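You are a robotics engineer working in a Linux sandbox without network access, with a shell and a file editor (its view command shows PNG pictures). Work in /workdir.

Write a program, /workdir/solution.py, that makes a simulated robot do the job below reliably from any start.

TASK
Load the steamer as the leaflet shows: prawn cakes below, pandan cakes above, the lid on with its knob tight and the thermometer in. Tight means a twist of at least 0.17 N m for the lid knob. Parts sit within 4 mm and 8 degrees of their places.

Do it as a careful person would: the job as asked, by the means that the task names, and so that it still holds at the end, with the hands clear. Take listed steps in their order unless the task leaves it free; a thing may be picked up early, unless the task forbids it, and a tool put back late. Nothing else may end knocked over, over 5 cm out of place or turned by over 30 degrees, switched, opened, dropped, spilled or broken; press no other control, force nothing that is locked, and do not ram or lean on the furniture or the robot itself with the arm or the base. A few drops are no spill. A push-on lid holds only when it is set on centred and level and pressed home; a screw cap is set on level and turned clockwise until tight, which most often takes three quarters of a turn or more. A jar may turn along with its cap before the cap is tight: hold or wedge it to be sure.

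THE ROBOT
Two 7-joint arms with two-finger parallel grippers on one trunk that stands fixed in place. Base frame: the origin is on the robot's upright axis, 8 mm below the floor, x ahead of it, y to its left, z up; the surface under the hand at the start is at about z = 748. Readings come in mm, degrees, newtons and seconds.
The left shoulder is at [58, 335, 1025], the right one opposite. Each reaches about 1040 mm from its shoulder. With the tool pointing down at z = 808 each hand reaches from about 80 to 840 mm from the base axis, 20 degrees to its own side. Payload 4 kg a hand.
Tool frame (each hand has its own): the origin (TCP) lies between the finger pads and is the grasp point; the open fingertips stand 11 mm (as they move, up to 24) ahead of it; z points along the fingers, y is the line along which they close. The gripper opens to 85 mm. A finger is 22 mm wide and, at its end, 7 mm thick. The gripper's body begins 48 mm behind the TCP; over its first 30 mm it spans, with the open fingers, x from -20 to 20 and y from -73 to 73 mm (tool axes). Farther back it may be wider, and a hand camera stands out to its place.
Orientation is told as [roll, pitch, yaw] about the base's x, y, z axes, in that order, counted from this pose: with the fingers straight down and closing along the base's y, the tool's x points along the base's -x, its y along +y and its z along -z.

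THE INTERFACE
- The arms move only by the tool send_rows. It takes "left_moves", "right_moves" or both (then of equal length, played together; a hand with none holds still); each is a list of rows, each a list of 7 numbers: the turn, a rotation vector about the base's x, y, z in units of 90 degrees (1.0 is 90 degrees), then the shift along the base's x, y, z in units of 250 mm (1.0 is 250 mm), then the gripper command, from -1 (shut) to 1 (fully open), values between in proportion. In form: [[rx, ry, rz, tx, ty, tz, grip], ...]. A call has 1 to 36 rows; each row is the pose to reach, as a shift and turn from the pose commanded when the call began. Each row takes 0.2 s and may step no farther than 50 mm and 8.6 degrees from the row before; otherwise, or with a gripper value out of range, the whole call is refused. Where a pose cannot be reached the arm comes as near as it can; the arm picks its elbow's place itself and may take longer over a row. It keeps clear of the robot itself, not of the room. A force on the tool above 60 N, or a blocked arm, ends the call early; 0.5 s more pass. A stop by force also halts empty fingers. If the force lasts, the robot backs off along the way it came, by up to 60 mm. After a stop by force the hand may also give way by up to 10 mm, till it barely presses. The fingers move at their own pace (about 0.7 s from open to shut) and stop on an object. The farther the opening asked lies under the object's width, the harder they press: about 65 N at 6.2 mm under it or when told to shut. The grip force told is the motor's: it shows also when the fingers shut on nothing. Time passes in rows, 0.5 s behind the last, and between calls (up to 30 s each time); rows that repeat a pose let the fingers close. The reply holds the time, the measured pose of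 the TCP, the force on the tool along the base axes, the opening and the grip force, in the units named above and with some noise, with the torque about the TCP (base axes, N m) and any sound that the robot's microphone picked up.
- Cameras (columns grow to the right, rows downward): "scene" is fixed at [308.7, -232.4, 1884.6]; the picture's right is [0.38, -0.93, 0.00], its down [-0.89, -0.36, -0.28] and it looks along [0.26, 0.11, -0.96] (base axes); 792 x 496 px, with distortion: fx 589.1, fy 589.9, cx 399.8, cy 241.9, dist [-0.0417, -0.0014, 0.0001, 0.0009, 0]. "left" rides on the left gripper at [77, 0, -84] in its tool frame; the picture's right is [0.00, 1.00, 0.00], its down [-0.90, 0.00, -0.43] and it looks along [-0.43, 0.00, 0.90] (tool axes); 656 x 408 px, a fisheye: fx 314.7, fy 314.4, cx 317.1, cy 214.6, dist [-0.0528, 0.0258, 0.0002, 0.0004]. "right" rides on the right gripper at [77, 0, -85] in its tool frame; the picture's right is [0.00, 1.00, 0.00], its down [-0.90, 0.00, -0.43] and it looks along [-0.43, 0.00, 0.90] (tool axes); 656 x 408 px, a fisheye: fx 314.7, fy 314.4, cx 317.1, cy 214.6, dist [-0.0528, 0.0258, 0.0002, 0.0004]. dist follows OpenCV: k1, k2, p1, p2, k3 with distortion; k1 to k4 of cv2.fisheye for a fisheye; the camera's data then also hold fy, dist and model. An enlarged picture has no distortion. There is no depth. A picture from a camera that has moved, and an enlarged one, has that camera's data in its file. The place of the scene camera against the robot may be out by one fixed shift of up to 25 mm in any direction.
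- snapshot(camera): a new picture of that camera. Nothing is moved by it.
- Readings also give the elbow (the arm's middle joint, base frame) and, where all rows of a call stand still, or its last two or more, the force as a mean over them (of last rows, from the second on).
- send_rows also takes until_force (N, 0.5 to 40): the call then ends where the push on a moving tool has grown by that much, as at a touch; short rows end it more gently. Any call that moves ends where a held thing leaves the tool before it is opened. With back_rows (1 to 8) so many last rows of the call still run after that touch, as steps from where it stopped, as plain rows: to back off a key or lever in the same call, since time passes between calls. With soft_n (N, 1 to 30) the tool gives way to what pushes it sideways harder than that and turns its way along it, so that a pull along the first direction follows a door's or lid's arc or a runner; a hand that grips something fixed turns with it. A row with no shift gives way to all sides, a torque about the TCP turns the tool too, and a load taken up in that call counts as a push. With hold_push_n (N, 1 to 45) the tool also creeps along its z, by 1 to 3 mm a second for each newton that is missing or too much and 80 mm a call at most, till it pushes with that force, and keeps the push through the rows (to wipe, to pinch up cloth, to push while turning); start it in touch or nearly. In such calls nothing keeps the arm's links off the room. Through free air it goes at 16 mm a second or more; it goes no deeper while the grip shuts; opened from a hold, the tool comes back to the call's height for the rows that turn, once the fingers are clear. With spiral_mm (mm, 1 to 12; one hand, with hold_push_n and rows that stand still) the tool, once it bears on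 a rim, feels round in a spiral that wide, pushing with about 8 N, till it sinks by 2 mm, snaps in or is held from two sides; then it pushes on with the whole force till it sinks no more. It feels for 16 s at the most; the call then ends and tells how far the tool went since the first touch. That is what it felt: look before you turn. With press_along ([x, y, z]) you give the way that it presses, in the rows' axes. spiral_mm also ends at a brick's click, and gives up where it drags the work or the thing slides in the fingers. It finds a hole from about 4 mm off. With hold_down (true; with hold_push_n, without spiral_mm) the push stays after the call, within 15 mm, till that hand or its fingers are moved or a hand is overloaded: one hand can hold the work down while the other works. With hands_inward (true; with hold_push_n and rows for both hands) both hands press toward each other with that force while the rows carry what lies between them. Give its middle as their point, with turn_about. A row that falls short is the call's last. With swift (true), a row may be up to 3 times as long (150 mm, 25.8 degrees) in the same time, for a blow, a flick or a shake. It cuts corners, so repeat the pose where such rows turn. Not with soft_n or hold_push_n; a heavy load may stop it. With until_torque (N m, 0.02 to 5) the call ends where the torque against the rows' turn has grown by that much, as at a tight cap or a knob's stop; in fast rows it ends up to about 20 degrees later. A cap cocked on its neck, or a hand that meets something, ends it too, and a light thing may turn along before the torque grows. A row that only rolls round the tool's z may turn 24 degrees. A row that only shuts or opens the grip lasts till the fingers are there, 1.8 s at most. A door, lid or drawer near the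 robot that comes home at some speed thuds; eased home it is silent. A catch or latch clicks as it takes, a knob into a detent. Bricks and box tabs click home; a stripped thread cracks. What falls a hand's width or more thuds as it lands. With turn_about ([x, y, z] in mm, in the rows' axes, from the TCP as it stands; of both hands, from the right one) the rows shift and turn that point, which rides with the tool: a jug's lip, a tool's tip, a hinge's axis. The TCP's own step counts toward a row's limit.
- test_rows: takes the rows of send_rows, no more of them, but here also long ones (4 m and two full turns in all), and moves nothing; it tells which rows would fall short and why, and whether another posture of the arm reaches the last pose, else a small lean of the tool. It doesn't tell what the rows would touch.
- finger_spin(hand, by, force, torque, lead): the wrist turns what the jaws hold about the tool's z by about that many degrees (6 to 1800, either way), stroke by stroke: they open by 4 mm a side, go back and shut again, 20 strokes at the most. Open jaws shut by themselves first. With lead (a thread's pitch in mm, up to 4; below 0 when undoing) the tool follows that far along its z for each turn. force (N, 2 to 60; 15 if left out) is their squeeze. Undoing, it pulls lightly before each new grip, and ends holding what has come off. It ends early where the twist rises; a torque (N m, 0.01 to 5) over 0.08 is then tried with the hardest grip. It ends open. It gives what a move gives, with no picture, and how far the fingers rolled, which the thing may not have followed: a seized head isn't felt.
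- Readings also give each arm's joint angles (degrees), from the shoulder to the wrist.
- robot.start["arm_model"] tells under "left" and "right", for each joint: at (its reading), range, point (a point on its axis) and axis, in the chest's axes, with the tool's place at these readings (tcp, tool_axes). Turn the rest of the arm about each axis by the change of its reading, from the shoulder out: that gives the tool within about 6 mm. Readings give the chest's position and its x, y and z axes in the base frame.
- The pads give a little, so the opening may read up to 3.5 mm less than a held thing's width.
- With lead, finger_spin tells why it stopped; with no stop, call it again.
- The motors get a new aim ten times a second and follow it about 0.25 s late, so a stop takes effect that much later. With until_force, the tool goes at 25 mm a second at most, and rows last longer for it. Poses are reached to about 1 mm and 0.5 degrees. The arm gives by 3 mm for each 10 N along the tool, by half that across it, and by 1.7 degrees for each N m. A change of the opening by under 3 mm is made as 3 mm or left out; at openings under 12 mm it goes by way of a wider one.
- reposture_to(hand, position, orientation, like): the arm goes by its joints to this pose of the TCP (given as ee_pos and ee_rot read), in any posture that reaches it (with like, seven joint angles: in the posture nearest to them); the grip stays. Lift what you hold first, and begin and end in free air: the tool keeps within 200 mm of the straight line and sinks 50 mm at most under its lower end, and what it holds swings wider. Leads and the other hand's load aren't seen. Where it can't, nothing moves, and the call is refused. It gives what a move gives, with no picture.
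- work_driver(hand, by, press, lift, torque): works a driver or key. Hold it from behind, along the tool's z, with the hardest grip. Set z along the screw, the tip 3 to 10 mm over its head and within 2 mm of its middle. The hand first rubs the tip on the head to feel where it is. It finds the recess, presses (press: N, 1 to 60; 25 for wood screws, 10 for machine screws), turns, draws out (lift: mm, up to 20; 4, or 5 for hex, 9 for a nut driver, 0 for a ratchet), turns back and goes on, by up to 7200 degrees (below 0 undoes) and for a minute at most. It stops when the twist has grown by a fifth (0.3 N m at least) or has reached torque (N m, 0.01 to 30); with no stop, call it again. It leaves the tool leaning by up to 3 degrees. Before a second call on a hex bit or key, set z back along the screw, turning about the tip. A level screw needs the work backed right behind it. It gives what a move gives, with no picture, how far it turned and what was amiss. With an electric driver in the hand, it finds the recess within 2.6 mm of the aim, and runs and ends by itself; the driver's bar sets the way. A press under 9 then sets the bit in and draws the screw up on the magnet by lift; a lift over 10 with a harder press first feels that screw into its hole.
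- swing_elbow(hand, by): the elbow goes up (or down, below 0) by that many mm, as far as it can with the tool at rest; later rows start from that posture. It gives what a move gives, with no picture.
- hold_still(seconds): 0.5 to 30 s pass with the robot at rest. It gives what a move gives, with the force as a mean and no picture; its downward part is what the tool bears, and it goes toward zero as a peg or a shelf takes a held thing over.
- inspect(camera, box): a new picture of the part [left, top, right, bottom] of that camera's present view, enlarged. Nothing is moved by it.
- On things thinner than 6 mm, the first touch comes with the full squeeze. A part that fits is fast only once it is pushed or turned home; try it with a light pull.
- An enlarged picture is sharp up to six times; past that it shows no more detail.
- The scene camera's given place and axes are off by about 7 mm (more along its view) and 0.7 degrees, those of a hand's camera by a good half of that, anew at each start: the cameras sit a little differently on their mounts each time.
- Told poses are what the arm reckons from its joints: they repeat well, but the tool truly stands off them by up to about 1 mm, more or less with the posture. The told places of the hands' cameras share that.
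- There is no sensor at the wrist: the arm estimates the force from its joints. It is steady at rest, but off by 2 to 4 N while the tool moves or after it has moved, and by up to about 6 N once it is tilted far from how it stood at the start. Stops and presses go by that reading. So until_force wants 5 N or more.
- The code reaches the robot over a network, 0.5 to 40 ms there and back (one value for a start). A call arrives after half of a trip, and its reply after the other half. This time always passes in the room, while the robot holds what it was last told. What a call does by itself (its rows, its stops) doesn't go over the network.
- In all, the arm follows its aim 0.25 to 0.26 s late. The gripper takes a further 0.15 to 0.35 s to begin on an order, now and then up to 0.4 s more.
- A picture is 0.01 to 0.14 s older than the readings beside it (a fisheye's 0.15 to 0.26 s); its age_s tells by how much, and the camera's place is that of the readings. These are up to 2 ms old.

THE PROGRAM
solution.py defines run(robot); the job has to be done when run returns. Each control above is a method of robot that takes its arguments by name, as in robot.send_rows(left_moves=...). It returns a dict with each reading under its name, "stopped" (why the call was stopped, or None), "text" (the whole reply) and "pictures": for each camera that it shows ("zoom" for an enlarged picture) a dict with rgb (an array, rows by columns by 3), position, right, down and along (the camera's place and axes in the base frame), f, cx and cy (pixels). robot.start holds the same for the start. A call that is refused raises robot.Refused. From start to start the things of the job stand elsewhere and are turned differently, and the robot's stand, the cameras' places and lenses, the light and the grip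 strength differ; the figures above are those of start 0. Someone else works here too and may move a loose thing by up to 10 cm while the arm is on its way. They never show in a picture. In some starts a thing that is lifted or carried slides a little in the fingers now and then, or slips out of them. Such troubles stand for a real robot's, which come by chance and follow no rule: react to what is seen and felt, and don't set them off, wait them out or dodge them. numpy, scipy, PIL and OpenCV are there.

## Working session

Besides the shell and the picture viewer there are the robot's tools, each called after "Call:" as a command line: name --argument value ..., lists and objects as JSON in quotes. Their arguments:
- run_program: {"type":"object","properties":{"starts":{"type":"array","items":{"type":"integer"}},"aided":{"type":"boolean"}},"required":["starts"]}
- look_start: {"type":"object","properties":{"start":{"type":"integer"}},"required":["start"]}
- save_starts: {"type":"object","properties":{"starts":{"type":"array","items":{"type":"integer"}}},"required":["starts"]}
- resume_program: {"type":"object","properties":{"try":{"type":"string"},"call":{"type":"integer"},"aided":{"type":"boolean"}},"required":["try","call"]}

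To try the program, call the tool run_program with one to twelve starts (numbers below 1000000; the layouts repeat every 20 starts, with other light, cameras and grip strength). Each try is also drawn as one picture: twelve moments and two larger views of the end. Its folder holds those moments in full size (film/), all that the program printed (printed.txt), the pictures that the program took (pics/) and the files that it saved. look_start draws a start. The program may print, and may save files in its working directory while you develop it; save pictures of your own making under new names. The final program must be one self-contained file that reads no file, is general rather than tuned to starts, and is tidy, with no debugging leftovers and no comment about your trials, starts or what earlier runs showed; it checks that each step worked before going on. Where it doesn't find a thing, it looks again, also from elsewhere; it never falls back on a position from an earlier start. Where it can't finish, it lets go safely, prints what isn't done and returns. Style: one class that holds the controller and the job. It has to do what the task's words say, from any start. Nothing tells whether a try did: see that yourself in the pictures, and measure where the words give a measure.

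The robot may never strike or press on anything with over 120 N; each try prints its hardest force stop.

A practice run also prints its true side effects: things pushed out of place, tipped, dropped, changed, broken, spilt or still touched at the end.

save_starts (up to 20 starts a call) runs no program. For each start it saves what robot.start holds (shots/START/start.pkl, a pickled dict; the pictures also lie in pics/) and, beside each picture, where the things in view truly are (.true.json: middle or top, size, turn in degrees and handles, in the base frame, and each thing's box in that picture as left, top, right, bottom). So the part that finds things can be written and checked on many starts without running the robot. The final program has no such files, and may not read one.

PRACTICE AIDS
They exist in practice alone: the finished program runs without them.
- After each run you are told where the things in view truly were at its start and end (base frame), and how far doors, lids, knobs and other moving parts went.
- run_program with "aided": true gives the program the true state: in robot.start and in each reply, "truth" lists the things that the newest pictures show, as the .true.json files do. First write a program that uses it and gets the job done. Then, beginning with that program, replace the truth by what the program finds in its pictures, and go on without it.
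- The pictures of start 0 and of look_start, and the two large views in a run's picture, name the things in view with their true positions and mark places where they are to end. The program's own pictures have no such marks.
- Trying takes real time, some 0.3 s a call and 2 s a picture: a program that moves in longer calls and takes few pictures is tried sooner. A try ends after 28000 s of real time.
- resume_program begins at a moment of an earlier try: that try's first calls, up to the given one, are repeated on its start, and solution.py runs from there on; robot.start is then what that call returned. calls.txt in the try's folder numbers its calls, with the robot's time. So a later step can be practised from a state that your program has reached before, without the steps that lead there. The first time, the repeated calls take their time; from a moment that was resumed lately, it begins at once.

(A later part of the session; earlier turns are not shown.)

View /workdir/pics/a.png

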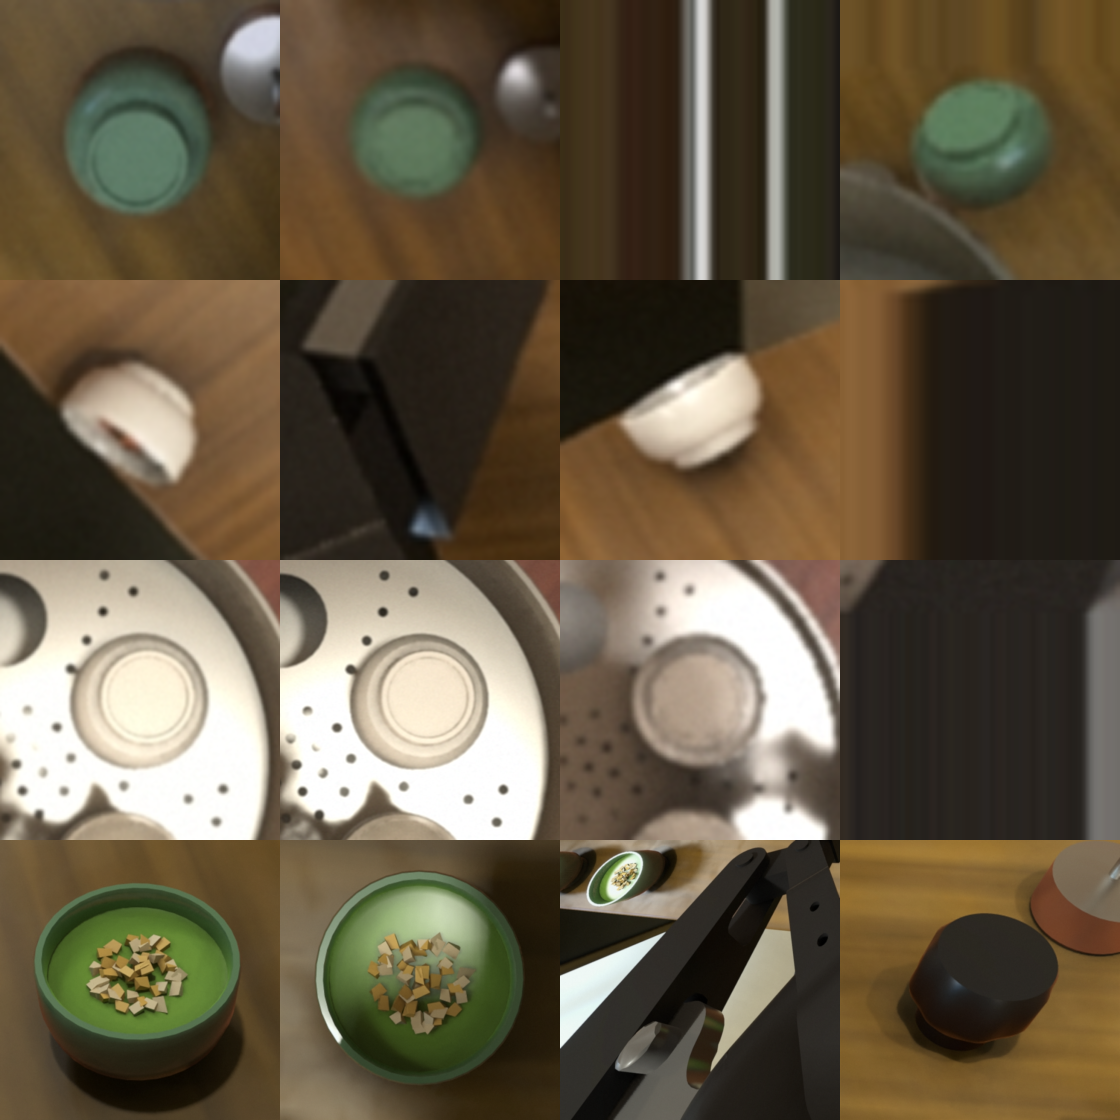

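```bash
cd /workdir && cat dev/p1.py
```

```text
"""Loads the rice cake steamer: two tiers of cakes, the lid, its knob and the thermometer.

Lengths are in mm, angles in degrees, forces in N. A pose is a pair (position, axes).
Parts are found by fitting their outlines to the edges in the hand cameras' pictures.
"""
from collections import namedtuple
from contextlib import suppress
from functools import partial
from itertools import count, product, takewhile

import cv2
import numpy as np
from scipy.ndimage import maximum_filter1d, uniform_filter1d
from scipy.optimize import least_squares, linear_sum_assignment
from scipy.spatial.distance import cdist
from scipy.spatial.transform import Rotation

X, Y, Z = UPRIGHT = np.eye(3)


# ---------------------------------------------------------------- geometry

def norm(v):
    return np.linalg.norm(v, axis=-1)


def unit(v):
    return v / (norm(v)[..., None] + 1e-12)


def flat(v):
    return v * np.array([1.0, 1.0, 0.0])


def turn(vector):
    return Rotation.from_rotvec(np.array(vector, float), degrees=True).as_matrix()


def turn_of(axes):
    return Rotation.from_matrix(axes).as_rotvec(degrees=True)


def angle(a, b):
    return np.degrees(np.arccos(np.clip(unit(a) @ unit(b), -1, 1)))


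def swing(a, b):
    """The rotation vector that takes direction a to direction b."""
    return unit(np.cross(a, b)) * angle(a, b)


def toward(degrees):
    a = np.radians(degrees)
    return np.stack([np.cos(a), np.sin(a), 0 * a], -1)


def bearing(v):
    return np.degrees(np.arctan2(v[1], v[0]))


def wrap(degrees, period=360):
    return (degrees + period / 2) % period - period / 2


# ---------------------------------------------------------------- the parts

# A part's frame stands at the middle of its foot; the thermometer's is in its dial, with z along the stem.
# period: the turn after which it looks the same. edges: rows of a point and its tangent.
# grain: the pixel size at which to search for them. contour: gives the edges that depend on the eye's place.
# bulk: cylinders (x, y, top, radius) for the hands to keep clear of.
Shape = namedtuple("Shape", "radius height period edges grain bulk grip contour", defaults=[None, None])
# Where the fingertips take a part (height, distance from its axis), and the openings to come, hold and let go with.
Grip = namedtuple("Grip", "height out wide firm loose")
Found = namedtuple("Found", "shape at axes score")


def ring(radius, z, points, middle=0 * Z):
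    a = np.arange(points) * 360 / points
    return np.hstack([middle + radius * toward(a) + Z * z, toward(a + 90)])


def line(a, b, points):
    return np.hstack([np.linspace(a, b, points), np.tile(unit(np.subtract(b, a)), (points, 1))])


def belly(eye, radius, z, bend, points):
    """The outline of a rounded underside: a tube of radius bend that runs round a ring."""
    rows = ring(radius, z, points)
    out, away = unit(flat(rows[:, :3])), eye - rows[:, :3]
    sight = (away * out).sum(1) + 1j * away[:, 2]
    slope = np.angle(sight) - np.arccos(np.minimum(bend / abs(sight), 1))
    rows[:, :3] += bend * (out * np.cos(slope)[:, None] + Z * np.sin(slope)[:, None])
    return rows[slope < -0.1]


def cup_contour(eye):
    cake = ring(21.1, 20, 24)
    at_rim = cake[:, :3] + (eye - cake[:, :3]) * 6 / (eye[2] - 20)
    return np.vstack([belly(eye, 12.4, 14.2, 11.1, 60), cake[norm(flat(at_rim)) < 20.5]])


def gauge_contour(eye):
    dial, stem, side = (17, -5, 6), (2, 6, 33), unit(np.cross(Z, eye))
    face = [ring(1.3, -7, 12), ring(14.75, -6, 48), ring(16, -6, 36)] if angle(eye, -Z) < 70 else []
    flanks = [line(s * r * side + Z * low, s * r * side + Z * high, (high - low) // 2)
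              for r, low, high in (dial, stem) for s in (1, -1)]
    rows = np.vstack([ring(17, -5, 36), ring(17, 6, 36), *face, *flanks])
    way = rows[:, None, :3] + unit(eye - rows[:, None, :3]) * np.geomspace(1, 50, 16)[:, None]
    inside = [(norm(way[..., :2]) < r - 0.1) & (way[..., 2] > low) & (way[..., 2] < high) for r, low, high in (dial, stem)]
    return rows[~np.any(inside, axis=(0, 2)) & (abs(rows[:, 3:] @ unit(eye)) < 0.96)]


HOLES = 53 * toward(54 + 72 * np.arange(5))
VENTS = [r * toward(a + 72 * k) for k in range(5)
         for r, a in ((20, 0), (20, 36), (40, 18), (52, 18), (64, 18), (76, 13.42), (76, 22.58))]
HANDLE = np.vstack([line([-14, y, 53], [14, y, 53], 8) for y in (116.3, 125.3)]
                   + [line([s * x, 103, 53], [s * (x - 1.1), 113, 53], 8) for x in (20.7, 29.7) for s in (1, -1)])
BOARD = np.array([[0, 210, 0], [0, -210, 0], [134, -210, 265], [134, 210, 265]], float)
GROMMET = np.array([56.0, 0, 35])
LEVELS = np.array([0, 68, 106, 144])
NESTING, CUP_SEAT, KNOB_SEAT = 8, 7.5, 44.5
THREAD_TURNS, THREAD_PITCH = 4, 1.0

POT = Shape(97, 76, 180, np.vstack([ring(92.9, 76, 50), ring(95.1, 76, 50), HANDLE, HANDLE * [1, -1, 1, 1, -1, 1]]), 0.8,
            [(0, 0, 76, 97), (0, 100, 58, 30), (0, -100, 58, 30)])
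TIER = Shape(97, 46, 72, np.vstack([ring(92.9, 46, 50), ring(95.1, 46, 50)] + [ring(17, 12.5, 24, hole) for hole in HOLES]
                                   + [ring(1.8, 12.5, 4, vent) for vent in VENTS]), 0.8,
             [(0, 0, 46, 97)] + [(*point, 1) for point in ring(94, 46, 60)[:, :3]], Grip(24, 94, 25, 0, 20))
CUP = Shape(24, 26, 12, np.vstack([ring(23.35, 26, 60), ring(21.75, 26, 48)]), 0.3,
            [(0, 0, 26, 24)], Grip(14.5, 0, 62, 45, 54), cup_contour)
LID = Shape(96, 52, 360, np.vstack([ring(95.6, 9, 50), ring(89.4, 9, 50), ring(9.9, 40, 24), ring(7.9, 0, 24, GROMMET)]), 0.8,
            [(0, 0, 10, 96), (0, 0, 22, 80), (0, 0, 52, 10), (*GROMMET, 8)], Grip(25.5, 0, 45, 0, 40))
KNOBBED_LID = LID._replace(edges=np.vstack([LID.edges[LID.edges[:, 2] < 40], ring(15.9, 66, 36)]), bulk=LID.bulk + [(0, 0, 69, 18)])
KNOB = Shape(18, 24, 12, ring(15.9, 24, 60), 0.3, [(0, 0, 24, 18)], Grip(9, 0, 50, 30, 48),
             partial(belly, radius=16.8, z=12.2, bend=0, points=28))
GAUGE = Shape(17, 36, 12, np.zeros((0, 6)), 0.7, [(0, 0, 0, 17)], Grip(0, 0, 46, 28, 42), gauge_contour)
LEAFLET = Shape(210, 265, 360, np.vstack([line(BOARD[k - 1], BOARD[k], 30) for k in range(4)]), 3,
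                [(x, y, min(2 * x, 265), 14) for x in range(10, 200, 20) for y in range(-200, 201, 20)])

SLIDE, SLIDE_TURN, SHIFT, SHIFT_TILT, FREE = [0, 1], [0, 1, 5], [0, 1, 2], [0, 1, 2, 3, 4], [0, 1, 2, 3, 4, 5]


# ---------------------------------------------------------------- pictures

def fisheye_stretch(pic, off_axis):
    return 1 + sum(k * off_axis ** (2 * i + 2) for i, k in enumerate(pic["dist"]))


def project(pic, points):
    """Pixels of points, as complex numbers: column + i row."""
    d = points - pic["position"]
    side, depth = d @ pic["right"] + 1j * (d @ pic["down"]), d @ pic["along"]
    if pic.get("model") == "fisheye":
        off_axis = np.arctan2(abs(side), depth)
        side = side / (abs(side) + 1e-9) * off_axis * fisheye_stretch(pic, off_axis)
    else:
        side = side / np.maximum(depth, 1)
    return pic["cx"] + pic["f"] * side.real + 1j * (pic["cy"] + pic.get("fy", pic["f"]) * side.imag)


def ray(pic, pixel):
    side = (pixel.real - pic["cx"]) / pic["f"] + 1j * (pixel.imag - pic["cy"]) / pic.get("fy", pic["f"])
    if pic.get("model") == "fisheye":
        off_axis = abs(side)
        for _ in range(6):
            off_axis = abs(side) / fisheye_stretch(pic, off_axis)
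        side *= np.tan(off_axis) / (abs(side) + 1e-9)
    return unit(pic["along"] + side.real * pic["right"] + side.imag * pic["down"])


def sample(image, pixels):
    pixels = np.atleast_2d(pixels)
    return cv2.remap(image, np.float32(pixels.real), np.float32(pixels.imag), cv2.INTER_LINEAR)


def in_sight(pic, points):
    """Whether points lie in the picture and are not behind the fingers of the hand that took it."""
    pixels = project(pic, points)
    rows, columns = pic["rgb"].shape[:2]
    seen = (abs(pixels.real - columns / 2) < columns / 2 - 4) & (abs(pixels.imag - rows / 2) < rows / 2 - 4)
    seen &= unit(points - pic["position"]) @ pic["along"] > 0.53
    tcp, axes, opening = pic["hand"]
    eye, local = (pic["position"] - tcp) @ axes, (points - tcp) @ axes
    for x in (11, 0, -11):
        share = (eye[0] - x) / np.maximum(eye[0] - local[..., 0], 1)
        y, z = (eye[k] + share * (local[..., k] - eye[k]) for k in (1, 2))
        finger = (abs(abs(y) - opening / 2 - 7) < 8.5) & (z < fingertip(opening) + 2)
        seen &= (share > 1) | ~(finger | (z < -8) & (abs(y) > opening / 2 + z + 8))
    return seen


def fingertip(opening):
    return np.interp(opening, [0, 34, 48, 70, 85], [24, 22.5, 20.5, 16, 11])


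def edge_field(rgb):
    """Squared step in log brightness at each pixel, with twice the direction across the edge as its phase."""
    light = cv2.GaussianBlur(np.log(np.float32(rgb) + 12), (0, 0), 0.9)
    slope = cv2.Sobel(light, -1, 1, 0) + 1j * cv2.Sobel(light, -1, 0, 1)
    return (slope * slope).mean(2) / 6


def edges_at(pic, shrink):
    if shrink not in pic:
        pic[shrink] = edge_field(cv2.resize(pic["rgb"], None, fx=1 / shrink, fy=1 / shrink, interpolation=cv2.INTER_AREA))
    return pic[shrink]


def shrink_for(pic, at, grain):
    """By how much to shrink the picture for pixels of about that many mm."""
    return max(1, round(grain * pic["f"] / norm(at - pic["position"])))


def outline(pic, shape, at, axes):
    """The visible edge points of a part, their pixels, and the directions across the edges."""
    rows = np.vstack([shape.edges, shape.contour((pic["position"] - at) @ axes)]) if shape.contour else shape.edges
    points, tangents = at + rows[:, :3] @ axes.T, rows[:, 3:] @ axes.T
    seen = in_sight(pic, points)
    pixels = project(pic, points[seen])
    along = project(pic, points[seen] + 0.1 * tangents[seen]) - pixels
    return points[seen], pixels, 1j * along / (abs(along) + 1e-12), len(points)


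def shares(across, total):
    """How much each visible outline point counts: all directions alike, so that wood grain matches nothing."""
    weights = 1.01 - (across ** 2 * np.conj(across ** 2).mean()).real
    return weights / weights.sum() * min(1, 2 * len(across) / total)


def search(pic, shape, poses, span, plane=Z):
    """For each pose, the place within span of it, in the given plane, where the outline matches best."""
    shrink = shrink_for(pic, poses[0][0], shape.grain)
    reach = int(span * pic["f"] / norm(poses[0][0] - pic["position"]) / shrink) + 1
    field = edges_at(pic, shrink)
    field = np.pad(field / (abs(field) + 0.015), reach + 1)
    windows = np.lib.stride_tricks.sliding_window_view(field, (2 * reach + 1,) * 2)
    results = []
    for at, axes in poses:
        points, pixels, across, total = outline(pic, shape, at, axes)
        if len(points) > 8:
            small = (pixels + 0.5 + 0.5j) / shrink
            patches = windows[small.imag.astype(int) + 1, small.real.astype(int) + 1]
            votes = np.tensordot(np.conj(across) ** 2 * shares(across, total), patches, 1).real
            row, column = np.unravel_index(votes.argmax(), votes.shape)
            middle = points.mean(0)
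            sight = ray(pic, project(pic, middle) + shrink * (column - reach + 1j * (row - reach)))
            moved = pic["position"] + sight * ((middle - pic["position"]) @ plane) / (sight @ plane)
            results.append(Found(shape, at + moved - middle, axes, votes.max()))
    return sorted(results, key=lambda f: -f.score)


def edges_across(pic, pixels, across, shrink):
    """The edge field at these pixels, turned so that an edge of the expected direction is real and positive."""
    field, spots = edges_at(pic, shrink), (pixels + 0.5 + 0.5j) / shrink - 0.5 - 0.5j
    return (sample(field.real, spots) + 1j * sample(field.imag, spots)) * np.conj(across) ** 2


def nearest_edges(pic, pixels, across, shrink):
    """How far across each outline point the likeliest edge lies, in pixels, and how clear it is (0 to 1)."""
    steps = np.arange(-4, 4.1, 0.5)
    values = edges_across(pic, pixels[:, None] + across[:, None] * steps, across[:, None], shrink)
    strength = np.sqrt(np.maximum(2 * values.real - abs(values), 0))
    before, here, after = strength[:, :-4], strength[:, 2:-2], strength[:, 4:]
    peak = (here >= strength[:, 1:-3]) & (here >= strength[:, 3:-1])
    clear = peak * here / (here + 0.06)
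    best = (clear * np.exp(-steps[2:-2] ** 2 / 12)).argmax(1)
    before, here, after, clear = (v[np.arange(len(best)), best] for v in (before, here, after, clear))
    between = np.clip((after - before) / (4 * here - 2 * before - 2 * after + 1e-6), -0.5, 0.5)
    return shrink * (steps[2:-2][best] + between), clear


def agreement(pic, shape, at, axes):
    """How well a part's outline agrees with the picture's edges: near 1 when it is there, near 0 when not."""
    _, pixels, across, total = outline(pic, shape, at, axes)
    if len(pixels) < 8:
        return 0
    values = edges_across(pic, pixels, across, shrink_for(pic, at, shape.grain / 2))[0]
    return (values.real / (abs(values) + 0.005)) @ shares(across, total)


def refine(pics, shape, at, axes, free, frame=UPRIGHT):
    """Moves a part's outline onto the edges; free lists which of the frame's three shifts and three turns may change."""
    for grain in shape.grain / np.repeat([1, 2, 4], 4):
        matrix, pull = 0.02 * np.eye(len(free)), np.zeros(len(free))
        for pic in pics:
            points, pixels, across, _ = outline(pic, shape, at, axes)
            if len(points) < 8:
                continue
            shrink, size = shrink_for(pic, at, grain), norm(at - pic["position"]) / pic["f"]
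            gap, clear = nearest_edges(pic, pixels, across, shrink)
            nudges = [frame[:, k] if k < 3 else np.radians(np.cross(frame[:, k - 3], points - at)) for k in free]
            slopes = size * np.array([((project(pic, points + n) - pixels) / across).real for n in nudges])
            weighted = slopes * clear / (1 + (gap / shrink / 1.5) ** 4)
            matrix, pull = matrix + weighted @ slopes.T, pull + weighted @ gap * size
        step = np.zeros(6)
        step[free] = np.linalg.solve(matrix, pull)
        at, axes = at + frame @ step[:3], turn(frame @ step[3:]) @ axes
    return Found(shape, at, axes, np.mean([agreement(pic, shape, at, axes) for pic in pics]))


def fit(pic, shape, poses, span, free, frame=UPRIGHT, tries=1):
    """The best fit of a part near any of these poses."""
    fits = [refine([pic], shape, f.at, f.axes, free, frame) for f in search(pic, shape, poses, span, frame[:, 2])[:tries]]
    return max(fits, key=lambda f: f.score, default=Found(shape, *poses[0], 0))


def plan_view(pic, z, grain):
    """The picture laid onto the level z, the point under each of its pixels, and which of them are seen."""
    steps = np.arange(-1.3, 1.3, grain / (pic["position"][2] - z)) * (pic["position"][2] - z)
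    points = flat(pic["position"]) + Z * z + X * steps[None, :, None] + Y * steps[:, None, None]
    return sample(pic["rgb"], project(pic, points)), points, in_sight(pic, points)


def peaks(votes, points, apart, least):
    top = (votes == cv2.dilate(votes, np.ones((int(apart),) * 2))) & (votes > least)
    return points[top][np.argsort(-votes[top])]


def circles(pic, radius, z, least):
    """Middles of level circles of that radius at that height, the clearest first."""
    grain = 1.2 if radius < 50 else 2.5
    view, points, seen = plan_view(pic, z, grain)
    field = edge_field(view) * seen
    field /= abs(field) + 0.03
    steps = np.arange(-int(radius / grain) - 3, int(radius / grain) + 4)
    spokes = steps[None, :] + 1j * steps[:, None]
    mask = np.exp(-(abs(spokes) - radius / grain) ** 2 + 2j * np.angle(spokes))
    mask /= abs(mask).sum()
    votes = cv2.filter2D(field.real, -1, mask.real) + cv2.filter2D(field.imag, -1, mask.imag)
    return peaks(votes, points, radius / grain, least)
```

```bash
cd /workdir && cat dev/p2.py
```

```text
# ---------------------------------------------------------------- finding the parts

def colour(pic, points):
    return np.log(sample(pic["rgb"], project(pic, points))[0] + 8.0)


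def ring_colours(pic, part, *rings):
    return colour(pic, part.at + np.vstack([ring(r, z, 24) for r, z in rings])[:, :3] @ part.axes.T)


def flavour_of(pic, cup):
    """Both kinds have a topping that is redder than the cake; a pandan cake is green."""
    cake = ring_colours(pic, cup, (15, 20.5), (18, 22))
    topping = ring_colours(pic, cup, (4, 23), (7, 23), (8.5, 23)).mean(0) - np.median(cake, 0)
    if topping @ [1, -1, 0] > 0.08:
        return "pandan" if np.percentile(cake @ [-1, 2, -1], 80) - topping @ [0, 1, -1] > 0.27 else "prawn"


def locate(pic, shape, at, span, free):
    """A part that rests near this place, however it is turned."""
    if shape is GAUGE:
        lying = [(at + Z * z, turn(Z * a) @ turn(Y * tilt)) for z, tilt in ((16.2, 90), (17.3, 118)) for a in range(0, 360, 8)]
        return fit(pic, shape, [(at + Z * 6, UPRIGHT), (at + Z * 40, turn(Y * 180))] + lying, span, SLIDE_TURN, tries=6)
    if shape is KNOB:
        knob = fit(pic, shape, [(at, UPRIGHT)], span, SLIDE)
        top, around = (ring_colours(pic, knob, rim)[:, 0] for rim in ((12, 24), (35, 0)))
        return knob._replace(score=knob.score * (np.percentile(top, 25) < np.median(around)))
    heights = range(-24, 25, 3) if free is FREE else [0]
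    if shape is LID or shape is KNOBBED_LID:
        lid = fit(pic, shape, [(at + Z * z, UPRIGHT) for z in heights], span, free[:-1], tries=3)
        red = uniform_filter1d(colour(pic, lid.at + ring(56, 34, 360)[:, :3]) @ [1, -1, 0], 15, mode="wrap")
        lid = refine([pic], shape, lid.at, turn(Z * red.argmax()), free)
        return lid._replace(score=lid.score * (red.max() - np.median(red) > 0.3))
    turns = range(0, shape.period, 1 if shape is POT else 3)
    return fit(pic, shape, [(at + Z * z, turn(Z * a)) for z in heights for a in turns], span, free, tries=6)


def in_fingers(pic, part):
    """A held part as the picture shows it. It counts as slid only where that fits clearly better."""
    tcp, axes, _ = pic["hand"]
    pads, fits = tcp + 14 * axes[:, 2], []
    twists, free = (range(-4, 5, 2), FREE) if part.shape is TIER else ([0], SHIFT_TILT if part.shape is LID else SHIFT + [4])
    for tilts, slides, span in (([0], (0, -1.5, 1.5), 2.5), (range(-15, 16, 3), range(-6, 10, 3), 8)):
        pivots = turn([tilt * axes[:, 1] + twist * axes[:, 2] for tilt, twist in product(tilts, twists)])
        poses = [(pads + pivot @ (part.at - pads) + slide * axes[:, 2], pivot @ part.axes) for pivot, slide in product(pivots, slides)]
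        fits.append(fit(pic, part.shape, poses, span, free, axes, tries=6))
    return max(fits, key=lambda f: f.score - 0.008 * (angle(f.axes[:, 2], part.axes[:, 2]) + norm(f.at - part.at)))


def cup_near(pic, at, span):
    """A cup that lies near this place, however it is tilted."""
    tilts = [UPRIGHT] + [turn(tilt * toward(a)) for tilt in range(5, 41, 5) for a in np.arange(0, 360, 300 / tilt)]
    poses = [(at + Z * (17 + z) - 17 * axes[:, 2], axes) for axes in tilts for z in (0, 3)]
    fits = [fit(pic, CUP, some, span, SHIFT_TILT, tries=8) for some in (poses[:1], poses)]
    return max(fits, key=lambda f: f.score - 0.004 * angle(f.axes[:, 2], Z))


def clutter_in(pic, z):
    """Points at which the picture shows something on the table, and the middles of small things."""
    view, points, seen = plan_view(pic, z + 15, 1.5)
    field = edge_field(view) * cv2.erode(np.uint8(seen), np.ones((7, 7)))
    strong = cv2.blur(np.float32(abs(field) > 0.06), (4, 4))[::4, ::4] > 0.2
    field /= abs(field) + 0.06
    total, real, imaginary = (cv2.GaussianBlur(v, (0, 0), 9) for v in (abs(field), field.real, field.imag))
    return points[::4, ::4][strong], peaks(total - np.hypot(real, imaginary), points, 35, 0.07)


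def candidates(pic, shape, z):
    """Places on the table at which the picture may show this part."""
    if shape is GAUGE:
        return clutter_in(pic, z)[1] - Z * 15
    radius, _, rim = shape.edges[0, :3]
    return circles(pic, radius + 0.7, z + rim, 0.3)[:4 if radius > 50 else 40] - Z * rim


def leaflets_in(pics, pot):
    """The leaflets that stand at the back of the table."""
    fits = []
    for pic in pics:
        poses = [(np.array([pot[0] + x, pic["position"][1] + y, pot[2]]), turn(Z * a))
                 for x, y, a in product((180, 270), range(-420, 421, 70), range(-8, 9, 2))]
        fits += [refine(pics, LEAFLET, f.at, f.axes, SLIDE_TURN) for f in search(pic, LEAFLET, poses, 70)[:6]]
    kept = []
    for found in sorted(fits, key=lambda f: -f.score):
        if found.score * len(pics) > 0.8 and all(norm(found.at - other.at) > 600 for other in kept):
            kept.append(found)
    return kept


def camera_at(pic, at, axes):
    return {**pic, "position": at, "right": axes[:, 0], "down": axes[:, 1], "along": axes[:, 2]}


def remounted(pic, error):
    """The picture with its camera shifted and turned in its own axes."""
    axes = np.column_stack([pic["right"], pic["down"], pic["along"]])
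    return camera_at(pic, pic["position"] + axes @ error[:3], axes @ turn(error[3:6]))


def mount_errors(series):
    """From each camera's views of a tier: how the cameras sit, the table's height, and the misfit that is left."""
    def holes(at, axes):
        return at + (HOLES + Z * 12.5) @ axes.T

    def misfit(x):
        errors = []
        for views, own in zip(series, x[1:].reshape(-1, 9)):
            true = holes([own[6], own[7], x[0]], turn(Z * own[8]))
            errors.append(own[:6] * np.repeat([0.3 / 4, 0.3 / 0.4], 3))
            for pic, tier in views:
                gaps = project(remounted(pic, own), true) - project(pic, holes(tier.at, tier.axes))
                errors.append(np.r_[gaps.real, gaps.imag] * norm(tier.at - pic["position"]) / pic["f"])
        return np.concatenate(errors)

    tiers = [views[0][1] for views in series]
    guess = [[0] * 6 + [*tier.at[:2], bearing(tier.axes[:, 0])] for tier in tiers]
    best = least_squares(misfit, np.r_[tiers[0].at[2], np.ravel(guess)])
    return best.x[1:].reshape(-1, 9)[:, :6], best.x[0], best.fun.std()


# ---------------------------------------------------------------- the arms

SIDE = {"left": 1, "right": -1}
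OTHER = {"left": "right", "right": "left"}
SHOULDER = {hand: np.array([58.0, 335 * side, 1025]) for hand, side in SIDE.items()}
EYE, EYE_AXES = np.array([77.0, 0, -84]), turn(Y * -25.5) @ turn(Z * 90)
HOME_JOINTS = [0, 20, 0, 85, 0, 75, 0]
# Spots to look down on (x, and y from the pot toward the hand's side), with the camera's heading toward that side.
VANTAGES = {"left": [(650, 260, 0), (440, 290, 80), (400, 100, 0)],
            "right": [(660, 240, 0), (720, 480, 0), (440, 470, 80), (400, 220, 0)]}


def tool(heading, lean=0.0):
    """Tool axes with the camera on the heading's side and the wrist leaning away from that side."""
    return turn(Z * heading) @ turn(Y * -lean) @ np.diag([1.0, -1.0, -1.0])


def coordinates(at, axes, near):
    """A tool pose as position, swing from straight down, and the heading that is nearest to the given one."""
    lean = swing(-Z, axes[:, 2])
    return np.r_[at, lean, near + wrap(bearing(turn(-lean) @ axes[:, 0]) - near)]


def pose_at(stop):
    return stop[:3].copy(), turn(stop[3:6]) @ tool(stop[6])


def steps(a, b, shift, twist):
    change = b - a
    rows = max(norm(change[:3]) / shift, (norm(change[3:6]) + abs(change[6])) / twist, 1)
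    return list(np.linspace(a, b, int(np.ceil(rows)) + 1)[1:])


def wrist_of(hand, at, axes):
    return at - 310 * axes[:, 2] - SHOULDER[hand]


def overreach(hand, at, axes):
    """The level shift by which a pose lies beyond the arm's reach."""
    wrist = wrist_of(hand, at, axes)
    return unit(flat(wrist)) * max(0, norm(flat(wrist)) - np.sqrt(720 ** 2 - wrist[2] ** 2))


def excess(value, limit, scale):
    return (max(value - limit, 0) / scale) ** 2


def strain(hand, at, axes):
    """How awkward a pose is for the arm with its elbow up; about 100 at the end of its reach or of a joint."""
    wrist = wrist_of(hand, at, axes)
    reach = norm(wrist)
    fold = np.degrees(np.arccos(min(reach / 820, 1)))
    forearm = turn(unit(np.cross(Z, wrist)) * fold) @ unit(wrist)
    bend, roll = angle(forearm, axes[:, 2]), abs(bearing(forearm @ axes))
    twist = angle(np.cross(Z, wrist), np.cross(forearm, axes[:, 2]))
    return (excess(reach, 690, 3) + excess(300, reach, 5) + excess(fold + 8, angle(Z, wrist), 2.5)
            + excess(bend, 102, 1.5) + excess(25, bend, 2.5) + excess(twist, 80, 6)
            + excess(roll, 0, 60) + excess(roll, 125, 4))


def hand_points(opening):
    """Points on the hand in tool axes, each with the room that it needs; those on the fingers need none."""
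    tip, half = fingertip(opening), opening / 2
    rows = [(x, half + y, tip - z, 0) for x in (-11, 0, 11) for y, z in ((0, 0), (7, 0), (14, 8))]
    rows += [(x, y, z, 4) for x in (-16, 16) for y, z in ((half + 24, tip - 45), (66, -55), (66, -100))]
    rows += [(97, 15, -91, 6), (70, 15, -75, 6), (-55, 25, -90, 6), (85, 50, -145, 10), (105, 45, -200, 10)]
    rows += [(x, -y, z, room) for x, y, z, room in rows]
    line_of_sight = [(25, 0, -18, 1), (48, 0, -47, 1)]
    return np.array(rows + line_of_sight + [(0, 0, -150, 50), (0, 0, -230, 58), (0, 0, -310, 70)])


def gaps_to(points, cylinders):
    return np.maximum(cdist(points[:, :2], cylinders[:, :2]) - cylinders[:, 3], points[:, 2:3] - cylinders[:, 2])


def grip_pose(shape, at, heading, lean=0, side=1):
    """The tool pose that holds an upright part at this place."""
    axes = tool(heading, lean)
    pads = at + side * shape.grip.out * axes[:, 1] + Z * (shape.grip.height + 8 + 9 * abs(axes[2, 0]))
    return pads - (fingertip(shape.grip.loose - 10) - 8) * axes[:, 2], axes


def fork_pose(lid, yaw):
    """The tool pose that has the lid's grommet between the fingertips, with the hand leaning away from the knob."""
    axes = tool(yaw, -55)
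    return lid + turn(Z * yaw) @ (GROMMET - [1.5, 0, 10]) - axes @ [11, 0, fingertip(18)], axes
```

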